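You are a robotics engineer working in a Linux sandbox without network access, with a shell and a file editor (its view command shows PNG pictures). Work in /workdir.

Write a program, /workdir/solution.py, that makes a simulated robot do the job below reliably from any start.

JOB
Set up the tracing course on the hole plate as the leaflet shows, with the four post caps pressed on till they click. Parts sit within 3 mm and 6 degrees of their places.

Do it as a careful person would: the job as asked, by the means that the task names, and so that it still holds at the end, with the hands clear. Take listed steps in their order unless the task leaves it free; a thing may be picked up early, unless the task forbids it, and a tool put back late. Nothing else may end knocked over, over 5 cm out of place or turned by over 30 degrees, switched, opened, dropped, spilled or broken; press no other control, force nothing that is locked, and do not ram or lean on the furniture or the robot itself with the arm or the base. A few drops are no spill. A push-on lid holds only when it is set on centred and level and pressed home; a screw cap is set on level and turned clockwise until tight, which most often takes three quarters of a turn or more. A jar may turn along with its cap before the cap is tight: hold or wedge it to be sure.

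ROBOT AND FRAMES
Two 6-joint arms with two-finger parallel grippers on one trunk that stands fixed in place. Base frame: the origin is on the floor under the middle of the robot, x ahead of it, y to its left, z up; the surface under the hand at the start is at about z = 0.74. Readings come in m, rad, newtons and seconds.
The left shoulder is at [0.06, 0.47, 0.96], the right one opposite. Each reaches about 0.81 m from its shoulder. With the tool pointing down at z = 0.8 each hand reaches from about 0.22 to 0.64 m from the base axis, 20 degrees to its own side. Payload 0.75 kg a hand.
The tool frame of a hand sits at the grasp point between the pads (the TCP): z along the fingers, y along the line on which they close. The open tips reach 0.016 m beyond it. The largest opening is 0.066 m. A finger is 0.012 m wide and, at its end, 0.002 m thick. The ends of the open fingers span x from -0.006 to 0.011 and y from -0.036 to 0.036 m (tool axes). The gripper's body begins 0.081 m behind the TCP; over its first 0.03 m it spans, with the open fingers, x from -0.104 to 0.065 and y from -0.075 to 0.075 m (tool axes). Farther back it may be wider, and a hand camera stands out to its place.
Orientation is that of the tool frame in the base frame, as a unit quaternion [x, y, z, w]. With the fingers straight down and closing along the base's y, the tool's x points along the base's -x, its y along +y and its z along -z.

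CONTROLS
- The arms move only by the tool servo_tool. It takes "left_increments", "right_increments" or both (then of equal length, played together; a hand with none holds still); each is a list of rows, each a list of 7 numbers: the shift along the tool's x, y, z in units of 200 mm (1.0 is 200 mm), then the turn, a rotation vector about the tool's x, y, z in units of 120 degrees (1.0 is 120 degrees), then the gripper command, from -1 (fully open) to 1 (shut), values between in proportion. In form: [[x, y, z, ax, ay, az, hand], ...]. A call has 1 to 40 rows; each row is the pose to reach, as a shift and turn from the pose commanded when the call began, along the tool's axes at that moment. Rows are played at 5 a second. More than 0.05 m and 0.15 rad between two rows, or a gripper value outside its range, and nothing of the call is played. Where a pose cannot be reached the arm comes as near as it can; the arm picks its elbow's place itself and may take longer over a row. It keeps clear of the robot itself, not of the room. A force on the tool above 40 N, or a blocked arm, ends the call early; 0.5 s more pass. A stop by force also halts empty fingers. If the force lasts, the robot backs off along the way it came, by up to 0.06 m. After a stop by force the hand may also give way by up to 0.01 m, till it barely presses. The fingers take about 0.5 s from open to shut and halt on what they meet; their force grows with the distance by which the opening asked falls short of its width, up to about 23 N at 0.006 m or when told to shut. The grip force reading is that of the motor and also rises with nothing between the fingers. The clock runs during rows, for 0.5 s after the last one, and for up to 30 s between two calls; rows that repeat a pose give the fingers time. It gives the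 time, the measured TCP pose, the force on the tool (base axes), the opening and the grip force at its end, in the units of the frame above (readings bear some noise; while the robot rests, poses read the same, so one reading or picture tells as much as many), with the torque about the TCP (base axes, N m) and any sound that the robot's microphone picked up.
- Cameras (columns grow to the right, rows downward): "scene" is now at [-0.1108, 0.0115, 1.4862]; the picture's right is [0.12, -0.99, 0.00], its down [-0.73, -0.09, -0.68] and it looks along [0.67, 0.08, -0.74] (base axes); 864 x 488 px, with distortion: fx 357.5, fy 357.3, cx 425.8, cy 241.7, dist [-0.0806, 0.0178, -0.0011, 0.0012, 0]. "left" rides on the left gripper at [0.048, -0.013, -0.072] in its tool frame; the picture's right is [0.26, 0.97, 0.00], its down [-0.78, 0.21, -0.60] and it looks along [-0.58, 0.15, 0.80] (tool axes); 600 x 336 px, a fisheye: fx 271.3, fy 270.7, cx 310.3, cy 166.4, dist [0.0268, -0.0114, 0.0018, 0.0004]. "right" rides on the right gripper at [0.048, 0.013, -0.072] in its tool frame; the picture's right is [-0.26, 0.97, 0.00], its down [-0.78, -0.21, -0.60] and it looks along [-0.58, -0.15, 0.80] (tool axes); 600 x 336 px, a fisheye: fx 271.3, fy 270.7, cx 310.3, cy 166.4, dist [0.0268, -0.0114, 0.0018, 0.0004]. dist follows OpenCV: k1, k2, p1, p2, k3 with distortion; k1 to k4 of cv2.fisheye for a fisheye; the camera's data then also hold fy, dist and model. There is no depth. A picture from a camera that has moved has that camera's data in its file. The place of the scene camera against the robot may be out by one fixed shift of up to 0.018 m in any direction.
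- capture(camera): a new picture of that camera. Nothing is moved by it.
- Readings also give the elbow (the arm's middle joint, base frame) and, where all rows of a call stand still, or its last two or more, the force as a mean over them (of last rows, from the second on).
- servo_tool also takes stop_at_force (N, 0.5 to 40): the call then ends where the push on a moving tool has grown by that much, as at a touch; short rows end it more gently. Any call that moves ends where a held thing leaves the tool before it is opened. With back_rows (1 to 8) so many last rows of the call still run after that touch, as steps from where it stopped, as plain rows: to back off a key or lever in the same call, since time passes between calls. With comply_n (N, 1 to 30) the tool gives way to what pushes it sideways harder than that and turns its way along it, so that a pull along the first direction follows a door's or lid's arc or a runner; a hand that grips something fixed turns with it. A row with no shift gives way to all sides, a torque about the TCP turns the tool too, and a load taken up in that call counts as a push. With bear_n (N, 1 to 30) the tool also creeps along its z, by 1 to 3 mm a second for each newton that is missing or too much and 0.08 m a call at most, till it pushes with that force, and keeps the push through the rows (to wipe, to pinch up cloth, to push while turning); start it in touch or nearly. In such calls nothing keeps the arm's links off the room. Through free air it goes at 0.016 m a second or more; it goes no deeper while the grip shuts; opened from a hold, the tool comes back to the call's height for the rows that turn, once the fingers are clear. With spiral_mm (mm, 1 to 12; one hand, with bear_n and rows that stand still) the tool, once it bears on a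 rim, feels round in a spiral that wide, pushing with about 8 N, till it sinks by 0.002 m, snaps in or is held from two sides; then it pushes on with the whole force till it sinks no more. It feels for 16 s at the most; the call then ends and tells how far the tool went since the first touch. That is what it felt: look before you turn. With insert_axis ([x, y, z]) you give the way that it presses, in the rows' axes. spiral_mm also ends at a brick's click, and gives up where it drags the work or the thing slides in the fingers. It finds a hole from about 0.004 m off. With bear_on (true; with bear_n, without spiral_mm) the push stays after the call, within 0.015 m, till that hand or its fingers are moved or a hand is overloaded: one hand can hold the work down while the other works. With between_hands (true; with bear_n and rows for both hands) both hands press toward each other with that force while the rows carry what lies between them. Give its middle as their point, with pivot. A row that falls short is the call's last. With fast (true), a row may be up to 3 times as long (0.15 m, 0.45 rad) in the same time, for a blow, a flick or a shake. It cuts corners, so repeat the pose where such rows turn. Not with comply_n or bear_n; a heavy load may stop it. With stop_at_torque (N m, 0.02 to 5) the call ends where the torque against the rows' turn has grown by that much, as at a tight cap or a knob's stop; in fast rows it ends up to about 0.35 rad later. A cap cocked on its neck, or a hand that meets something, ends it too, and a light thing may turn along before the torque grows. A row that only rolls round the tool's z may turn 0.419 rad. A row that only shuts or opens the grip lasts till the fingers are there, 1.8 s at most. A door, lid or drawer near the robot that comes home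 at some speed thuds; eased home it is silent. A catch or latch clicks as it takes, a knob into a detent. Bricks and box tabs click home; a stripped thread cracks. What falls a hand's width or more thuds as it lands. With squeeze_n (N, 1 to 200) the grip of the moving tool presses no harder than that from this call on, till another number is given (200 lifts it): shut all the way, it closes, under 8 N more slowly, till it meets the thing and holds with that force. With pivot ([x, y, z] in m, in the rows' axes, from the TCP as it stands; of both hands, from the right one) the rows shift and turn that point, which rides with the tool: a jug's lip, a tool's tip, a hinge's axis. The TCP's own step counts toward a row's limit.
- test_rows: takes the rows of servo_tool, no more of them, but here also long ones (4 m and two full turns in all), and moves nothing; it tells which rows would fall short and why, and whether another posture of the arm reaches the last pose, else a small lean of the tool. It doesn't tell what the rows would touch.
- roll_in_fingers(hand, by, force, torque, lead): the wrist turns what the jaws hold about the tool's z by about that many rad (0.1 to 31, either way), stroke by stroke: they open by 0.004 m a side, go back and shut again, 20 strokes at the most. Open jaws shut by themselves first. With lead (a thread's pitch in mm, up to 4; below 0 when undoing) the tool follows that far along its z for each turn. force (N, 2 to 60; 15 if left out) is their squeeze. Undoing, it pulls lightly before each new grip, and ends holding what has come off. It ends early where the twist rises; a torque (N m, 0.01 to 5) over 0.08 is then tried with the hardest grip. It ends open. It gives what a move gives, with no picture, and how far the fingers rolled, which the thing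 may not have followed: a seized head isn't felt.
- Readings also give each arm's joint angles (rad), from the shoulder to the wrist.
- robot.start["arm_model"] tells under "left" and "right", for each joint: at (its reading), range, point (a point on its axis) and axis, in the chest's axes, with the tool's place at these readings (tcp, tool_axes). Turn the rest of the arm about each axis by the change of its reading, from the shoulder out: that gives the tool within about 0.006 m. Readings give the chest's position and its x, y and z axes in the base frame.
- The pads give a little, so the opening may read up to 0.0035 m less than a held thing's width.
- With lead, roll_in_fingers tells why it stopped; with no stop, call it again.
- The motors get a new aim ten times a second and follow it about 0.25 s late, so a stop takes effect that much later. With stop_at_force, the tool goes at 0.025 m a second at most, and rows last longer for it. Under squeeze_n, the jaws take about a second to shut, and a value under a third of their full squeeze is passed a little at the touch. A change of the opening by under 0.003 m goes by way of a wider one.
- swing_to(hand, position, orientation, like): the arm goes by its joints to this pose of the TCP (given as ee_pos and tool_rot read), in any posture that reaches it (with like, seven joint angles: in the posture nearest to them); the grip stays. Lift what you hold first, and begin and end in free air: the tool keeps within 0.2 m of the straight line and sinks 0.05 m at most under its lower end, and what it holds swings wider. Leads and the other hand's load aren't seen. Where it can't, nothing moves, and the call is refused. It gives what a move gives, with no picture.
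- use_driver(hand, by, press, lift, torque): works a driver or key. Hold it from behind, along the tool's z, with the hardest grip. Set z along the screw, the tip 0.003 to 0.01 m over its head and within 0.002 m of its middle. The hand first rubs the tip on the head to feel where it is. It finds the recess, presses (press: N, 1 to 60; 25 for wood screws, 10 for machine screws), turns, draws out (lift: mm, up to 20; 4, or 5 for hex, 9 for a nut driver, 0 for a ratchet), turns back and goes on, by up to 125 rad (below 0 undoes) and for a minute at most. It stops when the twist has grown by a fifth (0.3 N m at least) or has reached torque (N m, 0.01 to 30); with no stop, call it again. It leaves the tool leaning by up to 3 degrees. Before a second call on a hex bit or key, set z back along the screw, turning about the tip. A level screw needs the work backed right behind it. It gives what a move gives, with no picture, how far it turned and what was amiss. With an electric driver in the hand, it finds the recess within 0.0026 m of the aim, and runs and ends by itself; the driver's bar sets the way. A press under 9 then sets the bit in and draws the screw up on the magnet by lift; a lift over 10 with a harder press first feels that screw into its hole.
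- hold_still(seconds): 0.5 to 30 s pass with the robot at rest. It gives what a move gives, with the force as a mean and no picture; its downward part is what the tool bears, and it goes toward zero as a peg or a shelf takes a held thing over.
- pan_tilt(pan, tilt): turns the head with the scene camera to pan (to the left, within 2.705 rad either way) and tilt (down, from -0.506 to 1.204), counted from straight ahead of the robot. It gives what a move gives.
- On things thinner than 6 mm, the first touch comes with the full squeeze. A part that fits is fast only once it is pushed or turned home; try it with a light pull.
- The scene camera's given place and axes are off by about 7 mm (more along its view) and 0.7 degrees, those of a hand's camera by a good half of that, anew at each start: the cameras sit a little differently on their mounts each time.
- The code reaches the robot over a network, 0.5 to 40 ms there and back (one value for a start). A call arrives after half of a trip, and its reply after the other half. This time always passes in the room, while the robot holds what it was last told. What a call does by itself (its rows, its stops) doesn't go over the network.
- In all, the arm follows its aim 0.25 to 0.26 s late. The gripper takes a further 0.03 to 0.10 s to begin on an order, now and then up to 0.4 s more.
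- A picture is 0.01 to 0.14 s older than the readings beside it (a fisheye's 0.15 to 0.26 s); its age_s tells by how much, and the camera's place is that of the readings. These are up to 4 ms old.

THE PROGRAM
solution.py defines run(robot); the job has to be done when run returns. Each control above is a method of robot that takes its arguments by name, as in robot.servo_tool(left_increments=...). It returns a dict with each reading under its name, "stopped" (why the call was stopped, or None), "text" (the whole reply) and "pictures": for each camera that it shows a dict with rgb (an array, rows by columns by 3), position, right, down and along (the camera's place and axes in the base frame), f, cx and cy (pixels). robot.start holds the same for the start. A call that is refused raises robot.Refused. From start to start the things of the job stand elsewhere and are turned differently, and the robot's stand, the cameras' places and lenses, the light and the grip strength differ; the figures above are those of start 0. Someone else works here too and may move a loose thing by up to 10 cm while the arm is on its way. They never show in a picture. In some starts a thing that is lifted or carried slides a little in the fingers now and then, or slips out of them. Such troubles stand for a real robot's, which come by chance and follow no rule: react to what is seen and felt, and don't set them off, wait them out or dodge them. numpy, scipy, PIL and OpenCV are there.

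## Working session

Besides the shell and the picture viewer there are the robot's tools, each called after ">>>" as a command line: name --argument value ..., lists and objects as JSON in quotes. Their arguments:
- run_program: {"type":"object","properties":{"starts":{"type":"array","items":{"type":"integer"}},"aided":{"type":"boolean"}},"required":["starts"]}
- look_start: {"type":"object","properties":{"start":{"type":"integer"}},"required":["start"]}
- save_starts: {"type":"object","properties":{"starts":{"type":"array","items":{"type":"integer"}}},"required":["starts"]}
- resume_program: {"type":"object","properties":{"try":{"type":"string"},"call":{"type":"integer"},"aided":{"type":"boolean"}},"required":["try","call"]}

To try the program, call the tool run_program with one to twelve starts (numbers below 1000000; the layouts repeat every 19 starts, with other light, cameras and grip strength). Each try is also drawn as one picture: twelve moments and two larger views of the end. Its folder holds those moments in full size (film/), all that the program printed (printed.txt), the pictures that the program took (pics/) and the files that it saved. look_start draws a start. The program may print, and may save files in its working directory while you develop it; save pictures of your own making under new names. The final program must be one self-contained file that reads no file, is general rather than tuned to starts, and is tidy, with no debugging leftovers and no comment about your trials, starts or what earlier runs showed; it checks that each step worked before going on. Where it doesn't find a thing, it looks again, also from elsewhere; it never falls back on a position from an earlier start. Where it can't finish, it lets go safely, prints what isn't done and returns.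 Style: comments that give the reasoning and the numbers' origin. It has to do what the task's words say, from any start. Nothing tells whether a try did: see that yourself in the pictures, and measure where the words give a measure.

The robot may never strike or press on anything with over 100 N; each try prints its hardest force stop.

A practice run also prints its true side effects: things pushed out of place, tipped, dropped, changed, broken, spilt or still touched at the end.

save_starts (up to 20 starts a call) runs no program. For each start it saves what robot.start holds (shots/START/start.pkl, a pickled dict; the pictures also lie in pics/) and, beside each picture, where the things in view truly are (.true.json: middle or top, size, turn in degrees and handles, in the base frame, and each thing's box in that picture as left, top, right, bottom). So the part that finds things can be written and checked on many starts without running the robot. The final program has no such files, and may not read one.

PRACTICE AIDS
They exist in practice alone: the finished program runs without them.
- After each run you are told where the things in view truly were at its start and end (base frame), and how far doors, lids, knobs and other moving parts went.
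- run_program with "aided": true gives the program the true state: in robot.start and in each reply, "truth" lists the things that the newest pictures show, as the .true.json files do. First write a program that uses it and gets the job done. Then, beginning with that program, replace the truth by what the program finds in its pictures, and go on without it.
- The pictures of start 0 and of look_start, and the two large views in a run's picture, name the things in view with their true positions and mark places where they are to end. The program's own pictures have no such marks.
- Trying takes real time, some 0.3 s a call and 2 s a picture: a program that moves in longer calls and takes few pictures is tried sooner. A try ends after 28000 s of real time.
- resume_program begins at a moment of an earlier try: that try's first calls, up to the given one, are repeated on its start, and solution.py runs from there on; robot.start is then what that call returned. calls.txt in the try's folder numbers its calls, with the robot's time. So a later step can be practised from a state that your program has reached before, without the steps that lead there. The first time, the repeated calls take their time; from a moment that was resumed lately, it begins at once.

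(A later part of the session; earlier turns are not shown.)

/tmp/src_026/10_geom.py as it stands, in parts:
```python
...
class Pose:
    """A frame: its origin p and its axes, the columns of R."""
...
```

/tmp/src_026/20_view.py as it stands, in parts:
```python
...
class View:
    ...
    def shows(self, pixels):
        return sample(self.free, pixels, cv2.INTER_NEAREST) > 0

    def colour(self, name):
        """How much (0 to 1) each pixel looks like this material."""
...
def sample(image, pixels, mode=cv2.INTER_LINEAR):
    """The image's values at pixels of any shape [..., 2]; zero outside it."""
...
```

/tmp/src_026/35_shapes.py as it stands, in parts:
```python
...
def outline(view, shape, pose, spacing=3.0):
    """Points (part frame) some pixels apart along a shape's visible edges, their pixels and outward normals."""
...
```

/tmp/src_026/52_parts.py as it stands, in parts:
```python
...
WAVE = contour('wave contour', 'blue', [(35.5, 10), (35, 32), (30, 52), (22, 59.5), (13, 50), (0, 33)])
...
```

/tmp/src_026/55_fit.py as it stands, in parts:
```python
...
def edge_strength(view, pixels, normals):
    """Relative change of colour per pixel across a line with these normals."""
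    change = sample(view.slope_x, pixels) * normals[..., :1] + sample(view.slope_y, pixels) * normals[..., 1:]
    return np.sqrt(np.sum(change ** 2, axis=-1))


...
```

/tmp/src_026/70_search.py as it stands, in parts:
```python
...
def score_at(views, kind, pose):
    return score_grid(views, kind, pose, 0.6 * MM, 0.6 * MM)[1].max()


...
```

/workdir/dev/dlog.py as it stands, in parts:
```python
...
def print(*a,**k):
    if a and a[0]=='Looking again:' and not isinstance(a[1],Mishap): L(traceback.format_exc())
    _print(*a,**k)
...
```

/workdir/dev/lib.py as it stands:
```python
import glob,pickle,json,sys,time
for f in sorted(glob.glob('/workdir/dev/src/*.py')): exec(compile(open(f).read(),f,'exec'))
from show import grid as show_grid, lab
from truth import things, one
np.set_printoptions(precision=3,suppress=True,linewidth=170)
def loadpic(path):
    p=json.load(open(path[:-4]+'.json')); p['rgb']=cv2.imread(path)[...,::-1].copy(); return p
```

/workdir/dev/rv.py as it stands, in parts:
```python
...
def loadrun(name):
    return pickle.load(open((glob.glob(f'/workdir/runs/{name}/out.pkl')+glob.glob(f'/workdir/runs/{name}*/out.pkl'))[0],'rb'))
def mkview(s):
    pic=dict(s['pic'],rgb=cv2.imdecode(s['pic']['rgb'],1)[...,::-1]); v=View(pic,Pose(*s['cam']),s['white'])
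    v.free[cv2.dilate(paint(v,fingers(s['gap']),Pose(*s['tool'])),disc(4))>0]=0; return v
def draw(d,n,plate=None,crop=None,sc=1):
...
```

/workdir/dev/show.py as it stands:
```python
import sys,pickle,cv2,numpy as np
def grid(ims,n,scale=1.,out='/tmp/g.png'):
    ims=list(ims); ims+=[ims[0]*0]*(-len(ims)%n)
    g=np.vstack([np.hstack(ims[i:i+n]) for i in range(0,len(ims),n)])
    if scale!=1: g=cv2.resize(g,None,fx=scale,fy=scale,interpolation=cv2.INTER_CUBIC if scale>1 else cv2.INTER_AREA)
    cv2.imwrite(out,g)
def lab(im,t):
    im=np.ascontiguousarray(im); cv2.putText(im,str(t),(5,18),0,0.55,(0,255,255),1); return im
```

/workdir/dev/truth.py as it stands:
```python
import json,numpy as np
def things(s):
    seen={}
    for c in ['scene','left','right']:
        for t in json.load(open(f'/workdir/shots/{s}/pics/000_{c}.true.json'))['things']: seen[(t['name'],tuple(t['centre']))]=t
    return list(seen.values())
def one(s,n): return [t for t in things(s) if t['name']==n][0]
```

```bash
cd /workdir/dev && cat src/65_plan.py; cat rv.py; cat dlog.py
```

```text
# ---------------------------------------------------------------- planning grips and ways

LEG_COST = 2.0          # of one pick and place, on the scale of the costs below


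def strain(cal, tool):
    """How awkward a pose is for an arm; inf where it cannot be held and moved about with care.

    A nearly straight elbow or wrist turns small steps of the tool into big ones of the joints.
    """
    q = inverse(cal.side, tool)
    if q is None or inward(tool).any():
        return np.inf
    q = q - cal.x[:6]
    if not (-0.3 < q[1] < 1.213 and q[2] > 0.52 and abs(q[3]) < 1.9 and 0.25 < q[4] < 2.1 and abs(q[5]) < 2.9):
        return np.inf
    return 0.15 * q[3] ** 2 + 0.08 * q[5] ** 2 + 25 * max(0.8 - q[2], 0) ** 2 + np.exp((q[1] - 1.2) / 0.02)


class Grip:
    """One way to hold a part: the pads' middle at its point pad, where it has this width.

    The hand is tilted about the line on which the jaws close, towards the heading turn in the part's frame.
    That line is level with the part upright or, with on_edge, with the part fallen on its side.
    """

    def __init__(self, cost, pad, width, tilt, turn, on_edge):
        self.cost, self.pad, self.width, self.tilt = cost, pad, width, tilt
        self.on_wire = bool(width < 7 * MM)
        axes = rot_vec([-90 * DEG * on_edge, 0, 0]) @ tool_axes(turn, tilt)
        self.pose = Pose(pad - axes @ PAD, axes)        # of the tool in the part's frame

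    def entry(self, tool):
        """Where the open hand comes down to a tool pose from. To a leg it slants in under the bend of the wire."""
        return tool.shifted(0.015 * UP - 0.025 * self.on_wire * tool.R[:, 2] * [1, 1, 0])

    def fouls(self, kind):
        """Whether the shut fingers touch the part anywhere but near their pads, which would twist it."""
        local = self.pose.to_local(kind.skin[np.linalg.norm(kind.skin - self.pad, axis=1) > 0.016])
        return FINGER_SHAPE.distance(np.c_[local[:, 0], np.abs(local[:, 1]) - 2 * MM, local[:, 2]]).min() < 0.7 * MM

    def resembles(self, other):
        change = self.pose.inv() * other.pose
        return np.linalg.norm(vec_of(change.R)) < 12 * DEG and np.linalg.norm(change.p) < 12 * MM


def grips_of(kind):
    """Some tilt shows the camera a part's lower end; much tilt reaches farther or stands up a lying part."""
    def grip(x, height, width, dislike, tilt, turn=0, on_edge=False):
        cost = min(((tilt - (20 if kind.pegged else 10)) / 40) ** 2, 1.7) + dislike
        return Grip(cost, np.array([x, 2 * on_edge, height]) * MM, width * MM, tilt * DEG, turn * DEG, on_edge)

    if kind.family != 'contour':
        tilts = np.r_[np.arange(-130, 131, 10), np.arange(-55, 56, 10), 47.5, 52.5]
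        return [grip(*hold, tilt) for tilt in tilts for hold in kind.holds]
    bar = [grip(*hold, tilt) for tilt in range(-40, 51, 5) for hold in kind.holds]
    # A leg of the wire can be taken from any side. That serves where the bar is hemmed in, lies across
    # the arm's reach or has fallen over. With the camera above the bar's middle, neither hole shows.
    legs = [grip(35.5, height, 5, dislike + 0.3 * np.cos(turn * DEG), tilt, turn) for turn in range(0, 360, 15)
            for height, dislike, tilts in ((21, 1.6, range(0, 51, 10)), (27, 1.9, (35, 45, 55))) for tilt in tilts]
    for leg in legs:
        leg.cost += 1.5 * leg.fouls(kind)
    # Taken by its edge, a fallen bar can be lifted out from between other things and laid down in the open.
    edge = [grip(x, 4, 8, 1.5 + (x / 30) ** 2, tilt, turn, True)
            for x in (0, -10, 10, -20, 20) for tilt in range(-45, 46, 15) for turn in (0, 180)]
    return bar + legs + edge


class Station:
    """A pose at which a part may be picked up or put down, and how each arm can hold it there."""

    def __init__(self, planner, pose, risk=0.0):
        self.planner, self.pose, self.risk = planner, pose, risk
        self.tried = {}
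        kind = planner.kind
        self.on_stems = planner.bench.on_stems(kind, pose)
        self.rises = [0, planner.bench.socket(kind, pose)] if self.on_stems else [0]
        self.others = planner.points[np.linalg.norm(planner.points - pose.p, axis=1) < 0.26]
        self.points = np.r_[self.others, pose.to_world(kind.skin)]
        if kind.family == 'contour':
            self.spins = [0, np.pi]
        elif abs(pose.R[2, 2]) > 0.9:
            self.spins = np.arange(0, 360, 10) * DEG
        else:       # lying: the jaws close level
            self.spins = heading(pose.R[2]) + np.array([0, np.pi])

    def hold(self, side, number):
        """The cheapest way for an arm to use this grip here: (cost, spun pose of the part, opening)."""
        if (side, number) not in self.tried:
            planner, best = self.planner, (np.inf, None, None)
            grip = planner.grips[number]
            spun = [self.pose * Pose(R=rot_z(spin)) for spin in self.spins]
            costs = [max(strain(planner.cals[side], pose.shifted(rise * UP) * grip.pose) for rise in self.rises)
                     if (pose.R @ grip.pose.R)[2, 2] < -0.55 else np.inf for pose in spun]
            for k in np.argsort(costs):
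                if costs[k] >= best[0] - 0.15:
                    break
                for wider, dislike in ((14 * MM, 0), (9 * MM, 0.3)):
                    cost = costs[k] + dislike + self.crowding(side, spun[k] * grip.pose, grip, grip.width + wider)
                    if cost < best[0]:
                        best = (cost, spun[k], grip.width + wider)
                    if cost < costs[k] + 0.4:
                        break
            self.tried[side, number] = best
        return self.tried[side, number]

    def crowding(self, side, tool, grip, opening):
        """Cost of coming down to the tool's pose, closing and lifting; inf if the hand would touch anything."""
        if abs(inward(tool.shifted(0.1 * tool.R[:, 2] / tool.R[2, 2]))[1]) > 0.02:
            return np.inf           # the first look, from farther back along the fingers, would be at the wall
        entry = grip.entry(tool)
        stages = [(tool.shifted(rise * UP), self.points, opening) for rise in (0, 0.013)]
        stages += [(tool.shifted(rise * UP), self.others, grip.width) for rise in (0, 0.03)]
        stages += [(entry.shifted(rise * UP), self.points, opening) for rise in (0.02, 0.045) + (0,) * grip.on_wire]
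        worst = 0.0
        for pose, points, gap in stages:
            if worst < np.inf:
                worst = max(worst, tightness(self.planner.bench, points, within_reach(side, pose), gap))
        return worst


class Leg:
    """One pick and place. source and target are the part's poses, spun so that the grip fits both."""

    def __init__(self, cost, side=None, grip=None, source=None, target=None, openings=None):
        self.cost, self.side, self.grip = cost, side, grip
        self.source, self.target, self.openings = source, target, openings


class Planner:
    """Finds how a part gets to a pose: in one go, or put down on the way for another arm or grip."""

    def __init__(self, bench, cals, part, failed=()):
        self.bench, self.cals, self.part, self.kind = bench, cals, part, part.kind
        self.failed = failed        # legs that went wrong with this kind of part
        self.points = bench.points(without=part)
        self.grips = sorted(grips_of(part.kind), key=lambda grip: grip.cost)

    def leg(self, source, target, limit=np.inf):
        best = Leg(np.inf)
        for number, grip in enumerate(self.grips):
            if grip.cost + LEG_COST + target.risk >= min(best.cost - 0.1, limit):
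                break
            for side in self.cals:
                cost = grip.cost + LEG_COST + target.risk
                cost += 2.8 * (grip.on_wire and target.on_stems)        # a stem's tip easily swings a bar held so
                cost += 0.7 * sum(leg.side == side and leg.grip.resembles(grip) for leg in self.failed)
                first, second = (target, source) if (side, number) in target.tried else (source, target)
                if cost + first.hold(side, number)[0] < best.cost:
                    second.hold(side, number)
                    pick, put = source.hold(side, number), target.hold(side, number)
                    if cost + pick[0] + put[0] < best.cost:
                        best = Leg(cost + pick[0] + put[0], side, grip, pick[1], put[1], (pick[2], put[2]))
        return best

    def room_at(self, pose):
        """Level distance between the part at this pose and the nearest other thing."""
        skin = pose.to_world(self.kind.skin)[:, :2]
        return cKDTree(skin).query(self.points[:, :2])[0].min()

    def on_table(self, resting, yaws):
        """Up to 40 unlike poses on the bare table, handiest first. The table runs on past both boards."""
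        bench, skin, chosen = self.bench, self.kind.skin[::5], []
        sides = [pose.p[1] for pose, _ in bench.decks]
        spots = level_grid((bench.front + 0.025, 0.55), (min(sides) - 0.2, max(sides) + 0.2), TABLE_Z, 0.02)
        for spot in sorted(spots.reshape(-1, 3), key=lambda at: abs(at[1] - bench.plate.p[1] / 2) + abs(at[0] - 0.33)):
            for pose in (Pose(spot, rot_z(yaw * DEG)) * resting for yaw in yaws):
                points = pose.to_world(skin)
                bare = points[:, 0].min() > bench.front + 0.015 and not on_deck(bench.decks, points, 0.014).any()
                if bare and all(np.linalg.norm(pose.p - other.p) > 0.05 or np.trace(pose.R.T @ other.R) < 2.95
                                for other in chosen):
                    chosen.append(pose)
            if len(chosen) >= 40:
                break
        return chosen

    def stops(self):
        """Free places to put the part down on the way, each with the risk of doing so."""
        bench, kind = self.bench, self.kind
        if kind.pegged:
            taken = {name for step in COURSE for name in step.holes}
            spots = [Pose(hole - PEG * UP) for name, hole in HOLES.items() if name not in taken]
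        elif kind.family == 'contour':
            spots = []
        else:       # between the holes
            spots = [Pose(spot) for spot in level_grid((-0.08, 0.1), (-0.04, 0.06), 0, 0.04).reshape(-1, 3)]
        stops = [(bench.plate * spot, 0.0) for spot in spots]
        if kind.family == 'contour':
            stops += [(pose, 0.3) for pose in self.on_table(Pose(), (90, 70, 110, 50, 130, 25, 155, 0))]
        elif not kind.pegged:
            stops += [(pose, 0.3) for pose in self.on_table(Pose(), [0])]
        if not is_upright(self.part.pose):      # laid down again, in the open or the other way round
            lying = resting_poses(kind, (0, 0), 0, True)[0]
            stops += [(pose, 1.5) for pose in self.on_table(lying, range(0, 360, 45))]
        rooms = [self.room_at(pose) for pose, _ in stops]
        return [Station(self, pose, risk + np.exp(-room / 0.012))
                for (pose, risk), room in zip(stops, rooms) if room > 0.01]

    def route(self, goal, most=3):
        """The cheapest legs to the goal, or None."""
        source, target = Station(self, self.bench.at_rest(self.part)), Station(self, goal)
        best = [self.leg(source, target)]

        def total(legs):
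            return sum(leg.cost for leg in legs)

        if most > 1 and total(best) > 2 * LEG_COST + 0.5:
            stops = self.stops()
            firsts = [self.leg(source, stop, total(best) - LEG_COST) for stop in stops]
            for stop, first in sorted(zip(stops, firsts), key=lambda entry: entry[1].cost):
                if first.cost + LEG_COST < total(best):
                    best = min(best, [first, self.leg(stop, target, total(best) - first.cost)], key=total)
            if most > 2 and total(best) == np.inf:
                lasts = [self.leg(stop, target) for stop in stops]
                pairs = [(first.cost + last.cost + other.risk, k, n) for k, first in enumerate(firsts)
                         for n, (last, other) in enumerate(zip(lasts, stops)) if k != n]
                for least, k, n in sorted(pairs):
                    if least + LEG_COST + 1 >= total(best):
                        break
                    best = min(best, [firsts[k], self.leg(stops[k], stops[n]), lasts[n]], key=total)
        return best if total(best) < np.inf else None
from lib import *
KINDS={k.name:k for k in (START_CONE,FINISH_CONE,BALL,TEACH,ZIGZAG,WAVE,ARCH,POST,RING,CAP)}
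def loadrun(name):
    return pickle.load(open((glob.glob(f'/workdir/runs/{name}/out.pkl')+glob.glob(f'/workdir/runs/{name}*/out.pkl'))[0],'rb'))
def mkview(s):
    pic=dict(s['pic'],rgb=cv2.imdecode(s['pic']['rgb'],1)[...,::-1]); v=View(pic,Pose(*s['cam']),s['white'])
    v.free[cv2.dilate(paint(v,fingers(s['gap']),Pose(*s['tool'])),disc(4))>0]=0; return v
def draw(d,n,plate=None,crop=None,sc=1):
    s=d['shots'][n]; v=mkview(s); im=np.clip(v.rgb[...,::-1]*1.1,0,255).astype(np.uint8)
    if sc!=1: im=cv2.resize(im,None,fx=sc,fy=sc,interpolation=cv2.INTER_CUBIC)
    im=np.ascontiguousarray(im); P=lambda p:tuple(((p+0.5)*sc-0.5).round().astype(int).tolist())
    for k,new,old in s['fits']:
        for p in outline(v,shape_at(KINDS[k],Pose(*new)),Pose(*new),6/sc)[1]: cv2.circle(im,P(p),1 if sc>1 else 0,(255,0,255),-1)
    if plate is not None:
        for p in v.project(plate.to_world(HOLE_POINTS)): cv2.circle(im,P(p),1,(0,255,0),-1)
    if crop: im=im[crop[1]*sc:crop[3]*sc,crop[0]*sc:crop[2]*sc]
    return lab(im,f"{n} {s['tag']}")
if __name__=='__main__':
    d=loadrun(sys.argv[1]); ns=[int(a) for a in sys.argv[2:] if a.isdigit()]
    pl=lambda n:Pose(*([e for e in d['events'] if e['n']<=n] or d['events'])[-1]['plate']) if 'p' in sys.argv and d['events'] else None
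    if 'z' in sys.argv: show_grid([draw(d,n,pl(n),(170,20,430,300),2) for n in ns],3)
    else: show_grid([draw(d,n,pl(n),(40,0,560,336)) for n in ns],3)


# ======== development logging (not part of the final program)
import pickle, sys, time, traceback
np.set_printoptions(precision=1, suppress=True, linewidth=200)
SHOTS=[]; EVENTS=[]; JOB=[None]; NOW={}
_log=open('log.txt','w')
def L(*a): print(*a,file=_log,flush=True)
def mm(v): return (np.asarray(v)/MM).round(1)
def PP(p): return None if p is None else (p.p.copy(),p.R.copy())
def wrapm(cls,name,after):
    f=getattr(cls,name)
    def g(self,*a,**k):
        r=f(self,*a,**k); after(self,r,*a,**k); return r
    setattr(cls,name,g)
_View=View.__init__
def _vi(self,picture,pose,white=1.0): _View(self,picture,pose,white); self.pic=dict(picture,rgb=cv2.imencode('.jpg',np.asarray(picture['rgb'])[...,::-1],[1,97,cv2.IMWRITE_JPEG_SAMPLING_FACTOR,cv2.IMWRITE_JPEG_SAMPLING_FACTOR_444])[1]); self.white=white
View.__init__=_vi
def _look(a,v):
    v.n=len(SHOTS); SHOTS.append(dict(side=a.side,q=a.q,gap=a.gap,pic=v.pic,white=v.white,cam=PP(v.pose),tool=PP(a.tool),t=a.reply['t'],fits=[],tag=sys._getframe(2).f_code.co_name+':'+sys._getframe(3).f_code.co_name))
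wrapm(Arm,'look',_look)
_take=Arm.take
def _t(self,reply):
    _take(self,reply)
    if reply is not self.robot.start:
        extra=[l for l in reply['text'].split('\n') if not l.startswith(('left_','right_','chest','head','t:','truth')) and 'joints allow' not in l and 'stops so far' not in l]
        if extra: L('      >>',round(reply['t'],1),extra)
Arm.take=_t
_spot=spot
def spot(view,kind,pose,reach):
    global SEEN
    keep=SEEN; SEEN=-1; r=_spot(view,kind,pose,reach); SEEN=keep; sc=score_grid([view],kind,r,0.6*MM,0.6*MM)[1].max()
    SHOTS[view.n]['fits'].append((kind.name,PP(r),PP(pose))); L(f'    #{view.n} spot',mm(r.p-pose.p),(vec_of(r.R@pose.R.T)/DEG).round(1),'%.2f'%sc)
    return r if sc>SEEN else None
_sih=spot_in_hand
def spot_in_hand(view,tool,kind,grip,held):
    r=_sih(view,tool,kind,grip,held); d=held.inv()*r; SHOTS[view.n]['fits'].append((kind.name,PP(tool*r),PP(tool*held)))
    if sys._getframe(2).f_code.co_name=='feel_in':
        c=NOW['c']; S=NOW.get('seat',c.leg.target); E=(S.inv()*tool*r).to_world(kind.ends)/MM; E[:,2]-=c.sink/MM; E[:,0]-=[-60,60]
        FE.append('%s[%.1f,%.1f,%.1f;%.1f,%.1f|%.0f]'%('~'*NOW['stir'],E[:,0].mean(),*E[:,1],*E[:,2],c.arm.bearing())); NOW['n']=view.n; return r
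    L(f'    #{view.n} inhand',mm(d.p),(vec_of(d.R)/DEG).round(1),'%.2f'%likeness(view,kind,tool*r,np.zeros((1,3)))[0][0],'gap',mm(NOW['c'].arm.gap)); return r
_pi=plate_in
def plate_in(view,plate,reach):
    r=_pi(view,plate,reach); L(f'    #{view.n} plate',None if r is None else (mm(r.p-plate.p)[:2],round(float(heading((plate.inv()*r).R[:,0])/DEG),2),len(hole_middles(view,view.pose,r)[0]))); return r
def _bn(c,r,view,seat): NOW['nb']=None if r is None else mm(r.p-seat.p)
wrapm(Carry,'by_neighbours',_bn)
def _si(c,r,view):
    if c.on_plate: L(f'    #{view.n} seat',mm(r.p-(c.bench.plate*c.local).p),'holes',len(hole_middles(view,view.pose,r*c.local.inv())[0]),'nb',NOW.get('nb')); SHOTS[view.n]['seat']=PP(r)
    NOW['seat']=r
wrapm(Carry,'seat_in',_si)
TR=[]; NUDGES=[]; FE=[]
def _fe(c,r,seat,sink):
    if FE: L('      feel',r,'#%d'%NOW['n'],'aim',mm(NOW.get('seat',c.leg.target).to_local(seat.p))[:2],'swing %.0f'%(c.swing/DEG),' '.join(FE)); FE.clear(); TR.clear()
wrapm(Carry,'feel_in',_fe)
def _nd(a,r,goal,point,drop,force=0.0,stir=0):
    m=a.miss(goal,point); TR.append('%.1f,%.1f,%.1f|%.0f'%(*(-m[:3]/MM),a.bearing())+'~'*bool(stir)); NOW['stir']=bool(stir)
    NUDGES.append((a.side,sys._getframe(2).f_code.co_name,a.q,inverse(a.side,a.commanded),a.way.copy(),m,drop,force,a.reply[a.side+'_contact_force']))
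wrapm(Arm,'nudge',_nd)
def _lw(a,r,goal,point,force,step,stir=0):
    who=sys._getframe(2).f_code.co_name; c=NOW['c']; P=a.tool*c.held; S=NOW.get('seat',c.leg.target); G=goal*c.held
    L(f'      {who} aim',S.R.T@mm(G.p-S.p),'got',S.R.T@mm(P.p-S.p),'sink',mm(c.sink),'rot',(vec_of(S.R.T@P.R)/DEG).round(1),'F',np.array(a.reply[a.side+'_contact_force']).round().astype(int),' '.join(TR)); TR.clear()
wrapm(Arm,'lower',_lw)
def _st(a,r,goal,point,slack):
    e=a.miss(goal,point)
    if r or len(TR)>4 or np.hypot(*e[:2])>slack or e[2]>2*slack or np.linalg.norm(e[3:5])>1.5*DEG: L("      settle touched" if r else "      settle rot",-e[3:]/DEG,' '.join(TR))
    TR.clear()
wrapm(Arm,'settle',_st)
def _ci(c,r,lookout,part,leg,step=None):
    NOW['c']=c; NOW.pop('seat',None); a=c.arm; q=lambda P:(inverse(leg.side,P*leg.grip.pose)/DEG).round().astype(int)
    L(f"t={a.reply['t']:.0f} {step.name if step else 'stage '+part.kind.name} {leg.side} tilt {leg.grip.tilt/DEG:.0f} turn {heading(np.cross(leg.grip.pose.R[:,1],UP))/DEG:.0f} pad",mm(leg.grip.pad),'cost %.1f'%(leg.cost-LEG_COST),'from',mm(leg.source.p).round().astype(int),'to',mm(leg.target.p).round().astype(int),'q',q(leg.source),q(leg.target),'open',mm(leg.openings))
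wrapm(Carry,'__init__',_ci)
def _in(c,r,tool):
    n=len(SHOTS)-1; SHOTS[n]['fits'].append((c.kind.name,PP(NOW.get('seat',c.part.pose)),PP(c.part.pose))); L(f'    #{n} check',r,mm(c.part.pose.p-c.leg.target.p))
wrapm(Carry,'inspect',_in)
_rf=refine
def refine(views,kind,pose,spread=None):
    r=_rf(views,kind,pose,spread)
    if sys._getframe(1).f_code.co_name=='review': L('    review',kind.name,'%.2f'%r[1])
    return r
_print=print
def print(*a,**k):
    if a and a[0]=='Looking again:' and not isinstance(a[1],Mishap): L(traceback.format_exc())
    _print(*a,**k)
def _sv(j,r,*a):
    b=j.bench; L('survey #%d'%len(SHOTS),'plate',mm(b.plate.p),round(heading(b.plate.R[:,0])/DEG,1),'front %.3f back %.3f'%(b.front,b.back),'boards',[(mm(x.p[:2]).tolist(),round(float(heading(x.R[:,0])/DEG))) for x in b.boards])
    L('   ','; '.join('%s %s%s'%(p.kind.name[:6],mm(p.pose.p).round().astype(int).tolist(),'' if is_upright(p.pose) else 'L') for p in b.parts if p.step is None))
    EVENTS.append(dict(n=len(SHOTS),plate=PP(b.plate),boards=[PP(x) for x in b.boards],front=b.front,parts=[(p.kind.name,PP(p.pose),p.step and COURSE.index(p.step)) for p in b.parts]))
wrapm(Lookout,'survey',_sv)
def _cal(j,r):
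    for s,a in j.arms.items(): L(s,a.cal.x[:6]/DEG,mm(a.cal.x[6:9]),a.cal.x[9:]/DEG)
wrapm(Lookout,'calibrate',_cal)
wrapm(Lookout,'__init__',lambda j,r,robot: JOB.__setitem__(0,j))
_mi=Mishap.__init__
def _m(self,*a): _mi(self,*a); L('!! MISHAP',*a)
Mishap.__init__=_m
_run=run
def run(robot):
    t0=time.time()
    try: _run(robot)
    except BaseException: L(traceback.format_exc()); print(traceback.format_exc()[-400:])
    finally:
        j=JOB[0]; L('end t=%.0f real %.0f cpu %.0f'%(max(a.reply['t'] for a in j.arms.values()),time.time()-t0,time.process_time()))
        pickle.dump(dict(shots=SHOTS,events=EVENTS,nudges=NUDGES,cal={s:a.cal.x for s,a in j.arms.items()}),open('out.pkl','wb'))
```

```bash
cd /workdir/dev && cat ed.py; grep -n -B6 -A6 'MISHAP' ../runs/026_start102/log.txt | cut -c1-260 | head -60; python3 rv.py 026_start102 95 96 97
```

```text
def sub(p,*pairs):
    s=open('/workdir/dev/src/'+p).read()
    for a,b in zip(pairs[::2],pairs[1::2]):
        assert s.count(a)==1,(p,s.count(a),a); s=s.replace(a,b)
    open('/workdir/dev/src/'+p,'w').write(s)
def between(p,a,b,new):
    s=open('/workdir/dev/src/'+p).read(); i=s.index(a); j=s.index(b,i) if b else len(s)
    open('/workdir/dev/src/'+p,'w').write(s[:i]+new+s[j:])
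151-    #94 check True [1.2 0.4 0. ]
152-t=667 wave contour at B1-E1 left tilt 55 turn -165 pad [35.5  0.  27. ] cost 7.2 from [636 219 768] to [640 -40 792] q [   5   58   61   63   61 -101] [ 34  67  39  46  31 -57] open [19. 19.]
153-    #95 spot [  3.  -10.    0.7] [0.3 0.5 0.7] 0.44
154-t=702 wave contour at B1-E1 left tilt 55 turn -165 pad [35.5  0.  27. ] cost 7.2 from [639 209 769] to [640 -40 792] q [  6  59  60  63  60 -99] [ 34  67  39  46  31 -57] open [19. 19.]
155-    #96 spot [-0.6  0.  -0.1] [-0.7  0.5 -0.4] 0.45
156-    #97 spot [ 0.5 -4.1  0.1] [-1.2 -1.6 -1.1] 0.35
157:!! MISHAP the wave contour is not where it was
158-    #110 plate (array([-1.1, -0.5]), -0.15, 5)
159-    #111 plate (array([-1.2, -0.8]), -0.1, 3)
160-    #102 plate (array([-0.5, -0.5]), 0.08, 7)
161-    #103 plate (array([-0.8, -0.4]), -0.07, 3)
162-    #112 plate (array([-1.1, -0.3]), -0.12, 5)
163-    #104 plate (array([-1.3, -0.2]), 0.13, 6)
164-survey #114 plate [581.1 -56.1 762. ] 104.4 front 0.348 back 0.699 boards [([542.2, -333.1], 0), ([545.3, 216.8], 0)]
165-    arch c [581, 217, 770]; ring [456, 252, 762]; ring [456, 182, 762]; wave c [636, 214, 774]L; cap [462, -358, 762]; cap [463, -408, 761]; cap [463, -308, 762]; cap [463, -258, 762]
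166:!! MISHAP there is no way to bring the wave contour at B1-E1
167-    #118 plate (array([0.2, 0.7]), 0.15, 7)
168-    #119 plate (array([-0.4,  0.3]), 0.09, 4)
169-    #126 plate None
170-    #120 plate None
171-    #127 plate (array([ 0.3, -0.1]), 0.01, 2)
172-    #121 plate None
173-survey #130 plate [581.4 -55.4 762. ] 104.6 front 0.348 back 0.700 boards [([545.6, 216.8], 0), ([541.9, -333.3], 0)]
174-    arch c [581, 217, 770]; ring [457, 252, 762]; ring [456, 182, 762]; wave c [643, 221, 767]L; cap [462, -408, 762]; cap [462, -358, 762]; cap [463, -258, 762]; cap [462, -308, 762]
175:!! MISHAP there is no way to bring the wave contour at B1-E1
176-    #134 plate (array([ 0.1, -0.1]), -0.13, 10)
177-    #135 plate (array([-0.8, -0.2]), -0.04, 7)
178-    #136 plate (array([-1.4, -1. ]), 0.02, 6)
179-    #142 plate (array([-0., -0.]), -0.09, 10)
180-    #143 plate None
181-    #137 plate (array([-2.5, -0.9]), -0.06, 4)
182-survey #146 plate [581.4 -55.5 762. ] 104.4 front 0.348 back 0.700 boards [([542.1, -333.3], 0), ([545.3, 216.1], 0)]
183-    arch c [581, 216, 769]; ring [456, 252, 762]; ring [457, 181, 761]; wave c [644, 219, 757]L; cap [462, -408, 762]; cap [462, -308, 762]; cap [462, -258, 762]; cap [463, -357, 762]
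184:!! MISHAP there is no way to bring the wave contour at B1-E1
185-    #150 plate (array([-0.5, -0.6]), -0.02, 6)
186-    #158 plate (array([ 0.1, -0.5]), 0.01, 5)
187-    #151 plate (array([-0.9, -0.3]), 0.17, 4)
188-    #159 plate (array([-0.3, -0.7]), 0.09, 4)
189-    #152 plate (array([-1.2,  0.4]), 0.1, 2)
190-    #160 plate (array([-0.2, -0.3]), -0.06, 7)
191-survey #162 plate [580.9 -56.1 762. ] 104.4 front 0.348 back 0.699 boards [([542.0, -333.4], 0), ([544.8, 216.6], 0)]
192-    arch c [581, 217, 769]; ring [456, 252, 762]; ring [456, 182, 761]; wave c [640, 216, 763]L; cap [462, -358, 762]; cap [462, -408, 762]; cap [462, -308, 762]; cap [462, -257, 762]
193:!! MISHAP there is no way to bring the wave contour at B1-E1
194-    #174 plate (array([1. , 0.4]), -0.01, 6)
195-    #175 plate (array([-0.2, -0.6]), 0.08, 3)
196-    #166 plate (array([0.8, 0.2]), 0.23, 7)
197-    #167 plate (array([ 0.4, -0.1]), 0.07, 3)
198-    #176 plate (array([0.2, 0.4]), 0.03, 4)
199-    #168 plate (array([0.4, 0.5]), 0.3, 6)
200-survey #178 plate [581.9 -55.8 762. ] 104.4 front 0.348 back 0.700 boards [([542.1, -333.2], 0), ([545.2, 216.9], 0)]
201-    arch c [580, 217, 770]; ring [456, 252, 762]; ring [456, 182, 762]; wave c [641, 214, 763]L; cap [462, -358, 761]; cap [462, -408, 761]; cap [463, -308, 762]; cap [463, -258, 762]
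202:!! MISHAP there is no way to bring the wave contour at B1-E1
203-    #182 plate (array([-1. ,  0.7]), 0.12, 7)
204-    #183 plate (array([-1.2,  0.2]), 0.21, 5)
205-    #190 plate None
206-    #184 plate None
207-    #191 plate (array([-0.8, -0.6]), -0.05, 2)
208-    #185 plate None
209-survey #194 plate [581.  -55.1 762. ] 104.5 front 0.348 back 0.699 boards [([544.9, 216.7], 0), ([542.0, -333.3], 0)]
210-    arch c [580, 216, 770]; ring [457, 252, 762]; ring [457, 182, 761]; wave c [627, 226, 778]L; cap [462, -408, 762]; cap [462, -358, 759]; cap [462, -258, 762]; cap [463, -308, 762]
```

View /tmp/g.png

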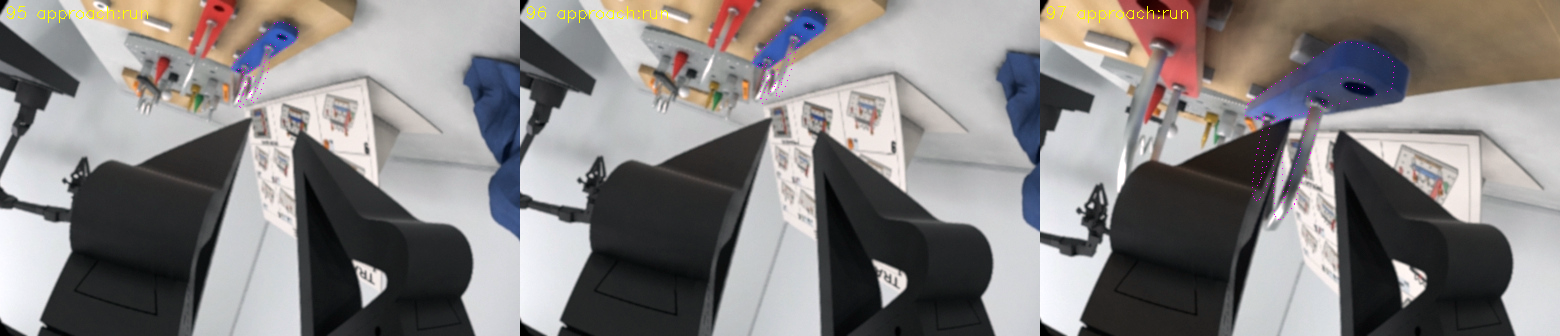

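```bash
cd /workdir/dev && cat > /tmp/v.py <<'E'
import sys; sys.path.append('/workdir/dev')
from rv import *
d=loadrun('026_start102')
show_grid([draw(d,95,None,(250,0,380,130),5),draw(d,97,None,(220,20,440,250),3)],2)
E
python3 /tmp/v.py; cat lib.py; grep -n 'truly\|wave' ../runs/026_start102/printed.txt | head; ls ../runs/026_start102; sed -n 1,12p ../runs/026_start102/log.txt | cut -c1-420
```

```text
import glob,pickle,json,sys,time
for f in sorted(glob.glob('/workdir/dev/src/*.py')): exec(compile(open(f).read(),f,'exec'))
from show import grid as show_grid, lab
from truth import things, one
np.set_printoptions(precision=3,suppress=True,linewidth=170)
def loadpic(path):
    p=json.load(open(path[:-4]+'.json')); p['rgb']=cv2.imread(path)[...,::-1].copy(); return p
1:Looking again: the wave contour is not where it was
2:Looking again: there is no way to bring the wave contour at B1-E1
3:Looking again: there is no way to bring the wave contour at B1-E1
4:Looking again: there is no way to bring the wave contour at B1-E1
5:Looking again: there is no way to bring the wave contour at B1-E1
6:Looking again: there is no way to bring the wave contour at B1-E1
7:Looking again: there is no way to bring the wave contour at B1-E1
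8:Not done: wave contour at B1-E1, arch contour at B1-B4, ring at E1, ring at E4, cap at B1, cap at E1, cap at B4, cap at E4
calls.txt
film
film.png
log.txt
out.pkl
pics
printed.txt
solution.py
left [-1.2 -0.3 -0.1  4.1 -2.2 -0.5] [ 7.5 -1.3 -5.6] [-0.2 -0.1  0.   0.   0.  -0. ]
right [-0.3 -0.2  0.3 -0.4 -2.3  1.2] [ 0.3  0.4 -0. ] [ 0.2 -0.2  0.   0.  -0.  -0.1]
    #28 plate (array([-0.4,  0.4]), 0.07, 16)
    #20 plate (array([ 0.4, -0. ]), -0.06, 12)
    #21 plate (array([-0.3, -0.3]), 0.01, 15)
    #29 plate (array([-0.8,  0.5]), 0.18, 22)
    #30 plate (array([-1.9,  0.7]), 0.2, 18)
    #22 plate (array([-0.4,  0. ]), -0.07, 22)
survey #32 plate [580.8 -55.5 762. ] 104.5 front 0.348 back 0.699 boards [([542.4, -333.4], 0), ([544.3, 216.8], 0)]
    arch c [580, 217, 769]; wave c [636, 219, 768]; zigzag [525, 217, 769]; start  [600, -523, 740]; finish [628, -484, 749]L; gauge  [486, -558, 740]; teach  [385, -203, 740]; cap [463, -408, 761]; cap [463, -308, 762]; cap [462, -358, 762]; cap [463, -257, 762]; ring [456, 251, 762]; ring [456, 182, 761]; post [623, -308, 748]; post [623, -259, 748]; post [623, -409, 747]; post [623, -358, 747]
t=119 start cone at A2 right tilt 20 turn 0 pad [ 0.  0. 23.] cost 0.1 from [ 600 -523  740] to [ 625 -147  748] q [-5 41 88 -3 31  8] [29 62 43  2 55 -6] open [34. 34.]
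    #32 spot [ 0.8 -0.2  0. ] [0. 0. 0.] 0.70Traceback (most recent call last):
  File "/tmp/v.py", line 4, in <module>
    show_grid([draw(d,95,None,(250,0,380,130),5),draw(d,97,None,(220,20,440,250),3)],2)
    ~~~~~~~~~^^^^^^^^^^^^^^^^^^^^^^^^^^^^^^^^^^^^^^^^^^^^^^^^^^^^^^^^^^^^^^^^^^^^^^^^^^
  File "/workdir/dev/show.py", line 4, in grid
    g=np.vstack([np.hstack(ims[i:i+n]) for i in range(0,len(ims),n)])
                 ~~~~~~~~~^^^^^^^^^^^^
    return _nx.concatenate(arrs, 1, dtype=dtype, casting=casting)
           ~~~~~~~~~~~~~~~^^^^^^^^^^^^^^^^^^^^^^^^^^^^^^^^^^^^^^^
ValueError: all the input array dimensions except for the concatenation axis must match exactly, but along dimension 0, the array at index 0 has size 650 and the array at index 1 has size 690
```

View /tmp/g.png

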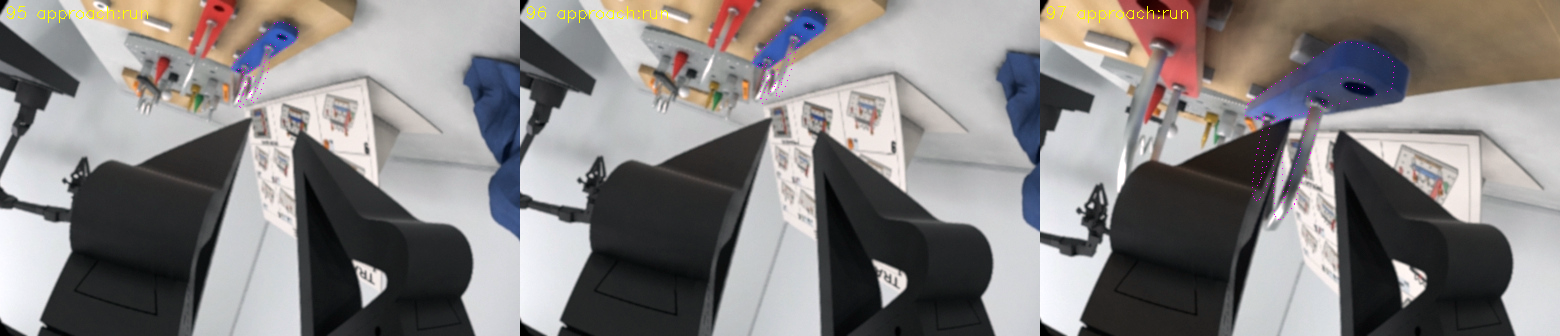

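```bash
cd /workdir/dev && cat > /tmp/v.py <<'E'
import sys; sys.path.append('/workdir/dev')
from rv import *
d=loadrun('026_start102')
show_grid([draw(d,95,None,(240,0,372,132),5),draw(d,97,None,(220,20,440,240),3)],2)
for n in (95,96,97):
    s=d['shots'][n]; v=mkview(s); k,new,old=s['fits'][0]; P=Pose(*new); print(n,P.p,v.pose.p,score_at([v],WAVE,P))
    size = v.focal[0]*WAVE.width/np.linalg.norm(P.p-v.pose.p)
    pts,px,nm=outline(v,WAVE.shape,P,max(2,size/6)); seen=v.shows(px)
    ac,al=(edge_strength(v,px,w)**2 for w in (nm,nm[:,::-1]*[1,-1])); sh=(ac-al)/(ac+al+0.012**2)
    bar=pts[:,2]<0.0081
    ins,out=(sample(v.colour('blue'),px+nm*st*max(1.5,size/12)) for st in (-1,1))
    print('  bar',(seen&bar).sum(),sh[seen&bar].mean(),'wire',(seen&~bar).sum(),sh[seen&~bar].mean(),'in',ins[seen&bar].mean(),'out',out[seen&bar].mean())
E
python3 /tmp/v.py
```

```text
95 [0.639 0.209 0.769] [0.576 0.47  0.888] 0.4374477886157849
  bar 65 0.7693761486858209 wire 97 0.2893632706197949 in 0.41937968 out 0.23666048
96 [0.639 0.209 0.769] [0.578 0.452 0.891] 0.4494104083001124
  bar 68 0.7894514903840191 wire 101 0.30429087128768945 in 0.43717715 out 0.22444919
97 [0.639 0.205 0.769] [0.603 0.339 0.806] 0.34659673168315
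  bar 64 0.40108299669011016 wire 55 0.40911760923160123 in 0.3310628 out 0.20425892
```

View /tmp/g.png

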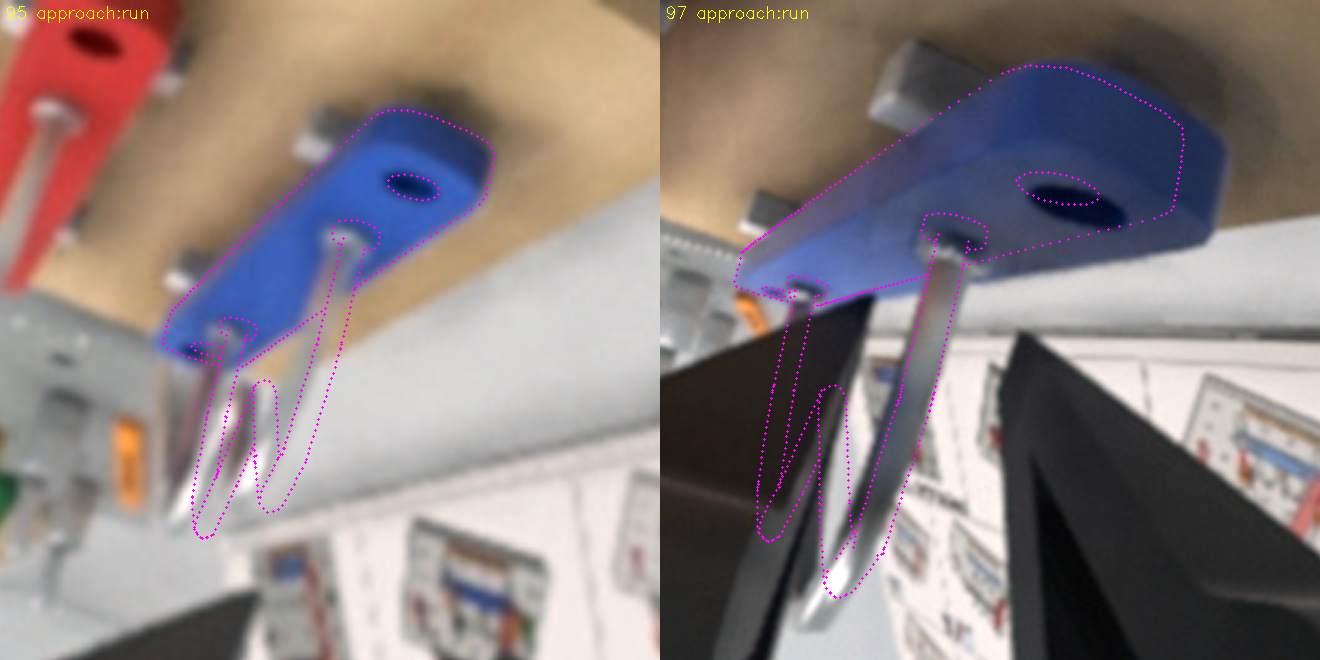

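```bash
cd /workdir/dev && cat > /tmp/s.py <<'E'
import glob,re,numpy as np,collections
rows=[]
for f in sorted(glob.glob('/workdir/runs/02[3-6]_*/log.txt')):
    cur=None
    for l in open(f):
        m=re.match(r't=\d+ (.*?) (left|right) tilt (-?\d+) turn (-?\d+) pad \[(.*?)\]',l)
        if m: cur=dict(run=f.split('/')[3],what=m[1],tilt=int(m[3]),turn=int(m[4]),sp=[],done=False,pad=m[5]); rows.append(cur); continue
        if cur is None: continue
        m=re.match(r'\s+#(\d+) spot \[(.*?)\] \[(.*?)\] (\S+)',l)
        if m and not cur['done']: cur['sp'].append((int(m[1]),np.array(m[2].split(),float),float(m[4])))
        elif 'inhand' in l or 'MISHAP' in l or 'check' in l: cur['done']=True
B=collections.defaultdict(list)
for r in rows:
    if len(r['sp'])>1:
        k='wire' if r['pad'].startswith('35.5') else 'bar' if 'contour' in r['what'] else 'other'
        B[k,int(np.digitize(r['tilt'],[-5,15,30,42,50,60]))].append((np.hypot(*r['sp'][0][1][:2]),np.hypot(*r['sp'][1][1][:2]),r['sp'][0][2],min(s[2] for s in r['sp'][1:])))
for k in sorted(B):
    a=np.array(B[k]); print(k,len(a),'first',np.percentile(a[:,0],[50,90,100]).round(1),'second',np.percentile(a[:,1],[50,90,100]).round(1),'sc',np.percentile(a[:,2],[0,10,50]).round(2),np.percentile(a[:,3],[0,10,50]).round(2))
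for r in rows:
    if len(r['sp'])>1 and (np.hypot(*r['sp'][1][1][:2])>3.5 or min(s[2] for s in r['sp'])<0.43): print(r['run'],r['what'],r['tilt'],r['turn'],[(s[0],s[1].tolist(),s[2]) for s in r['sp']])
E
python3 /tmp/s.py | cut -c1-230
```

```text
('bar', 0) 4 first [3.1 3.4 3.5] second [3.2 3.5 3.5] sc [0.8  0.8  0.82] [0.68 0.7  0.73]
('bar', 1) 51 first [1.3 2.1 2.6] second [0.9 1.9 3.1] sc [0.58 0.63 0.74] [0.49 0.55 0.68]
('bar', 2) 37 first [1.3 2.  3.5] second [0.9 1.9 2.5] sc [0.51 0.58 0.72] [0.54 0.6  0.68]
('bar', 3) 14 first [1.4 5.4 5.4] second [1.2 1.8 2. ] sc [0.58 0.6  0.65] [0.39 0.42 0.54]
('bar', 4) 3 first [2.5 2.6 2.7] second [1.5 1.7 1.8] sc [0.62 0.62 0.62] [0.44 0.45 0.51]
('bar', 5) 5 first [3.3 3.9 4.3] second [1.4 2.6 2.7] sc [0.6  0.6  0.63] [0.5  0.53 0.61]
('other', 0) 38 first [1.  2.2 4.4] second [1.  2.1 3.1] sc [0.67 0.69 0.74] [0.49 0.68 0.76]
('other', 1) 141 first [0.8 1.7 4.6] second [0.7 1.5 3.1] sc [0.42 0.67 0.78] [0.3  0.72 0.8 ]
('other', 2) 345 first [0.9 1.8 4.1] second [0.8 1.6 3.3] sc [0.39 0.56 0.68] [0.09 0.67 0.75]
('other', 3) 47 first [0.8 2.2 2.5] second [0.6 1.4 2.7] sc [0.43 0.55 0.66] [0.39 0.69 0.73]
('other', 4) 43 first [1.3 2.8 5.1] second [0.9 1.9 2.6] sc [0.52 0.62 0.7 ] [0.04 0.67 0.73]
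('other', 5) 14 first [2.1 4.1 4.8] second [1.2 3.9 5.7] sc [0.61 0.62 0.68] [0.57 0.6  0.7 ]
('other', 6) 11 first [1.  2.8 4.2] second [0.6 2.3 2.4] sc [0.65 0.67 0.71] [0.7  0.7  0.74]
('wire', 1) 9 first [1.1 2.  3.2] second [0.8 1.1 1.3] sc [0.69 0.7  0.73] [0.58 0.58 0.67]
('wire', 2) 9 first [1.3 4.5 4.7] second [0.6 1.4 2.6] sc [0.54 0.6  0.73] [0.59 0.61 0.69]
('wire', 3) 7 first [1.7 2.7 2.9] second [0.5 1.5 2.1] sc [0.57 0.58 0.65] [0.57 0.58 0.61]
('wire', 4) 11 first [2.8 3.8 3.9] second [2.7 3.3 3.6] sc [0.54 0.55 0.65] [0.56 0.58 0.6 ]
('wire', 5) 3 first [4.3 4.5 4.5] second [3.7 4.  4.1] sc [0.45 0.47 0.55] [0.35 0.39 0.57]
023_start58 cap at B1 10 0 [(265, [-0.1, -1.7, -0.0], 0.43), (266, [-2.7, -1.6, -0.0], 0.3)]
023_start58 cap at B1 25 0 [(283, [-1.6, -1.4, -0.1], 0.39), (284, [-1.6, -1.4, -0.0], 0.19)]
023_start58 cap at B1 10 0 [(302, [-2.2, -3.6, -0.1], 0.42), (303, [-2.3, -1.9, -0.1], 0.3)]
023_start58 cap at B1 -5 0 [(320, [3.1, 3.4, 0.1], 0.42), (321, [-0.4, 0.5, 0.0], 0.36)]
023_start64 finish cone at F3 48 0 [(41, [0.1, 0.4, 0.0], 0.74), (42, [-0.3, -0.4, 0.0], 0.09)]
023_start64 ring at E1 52 0 [(137, [4.3, -0.5, -0.0], 0.69), (138, [-3.5, 3.3, -0.6], 0.76), (139, [-0.3, 0.4, 0.2], 0.78)]
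023_start73 arch contour at B1-B4 45 165 [(334, [1.5, 0.7, -1.0], 0.68), (335, [-0.5, 3.6, 0.8], 0.69), (336, [-0.4, -0.0, 0.2], 0.67)]
023_start73 cap at B1 35 0 [(473, [-1.0, 2.2, -0.1], 0.47), (474, [-2.5, 1.1, 0.0], 0.39)]
023_start75 ring at E1 15 0 [(114, [1.1, -0.1, -0.0], 0.79), (115, [2.4, -1.5, 0.0], 0.21)]
024_start78 ring at E4 15 0 [(116, [-0.7, 0.2, 0.0], 0.76), (117, [-0.3, -2.3, -0.0], 0.09)]
025_start83 zigzag contour at B4-E4 40 0 [(84, [0.2, -5.3, 0.7], 0.65), (85, [-1.1, 1.7, 0.3], 0.39), (86, [-0.2, 0.5, -0.2], 0.4), (87, [-0.1, 1.4, -0.6], 0.41), (88, [-0.1, 0.9, -0.3], 0.44)]
025_start83 zigzag contour at B4-E4 40 0 [(105, [0.4, -5.4, -0.0], 0.65), (106, [1.3, 1.2, 0.7], 0.4)]
025_start83 wave contour at B1-E1 55 -165 [(116, [1.6, -4.2, 0.4], 0.55), (117, [-1.1, 3.5, 1.6], 0.57), (118, [-0.0, 0.7, 0.0], 0.6)]
025_start83 ring at E1 52 0 [(145, [4.4, -2.0, -0.1], 0.72), (146, [-4.1, 4.0, -0.2], 0.74), (147, [-0.2, -0.0, 0.1], 0.75)]
025_start94 start cone at A2 48 0 [(36, [-0.5, 1.2, 0.0], 0.72), (37, [0.2, -0.2, 0.0], 0.04)]
026_start100 arch contour at B1-B4 -35 0 [(107, [0.9, -2.8, -1.0], 0.8), (108, [-1.7, 3.1, -0.4], 0.73), (109, [-0.3, -0.4, -0.3], 0.78)]
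026_start102 wave contour at B1-E1 55 -165 [(96, [-0.6, 0.0, -0.1], 0.45), (97, [0.5, -4.1, 0.1], 0.35)]
```

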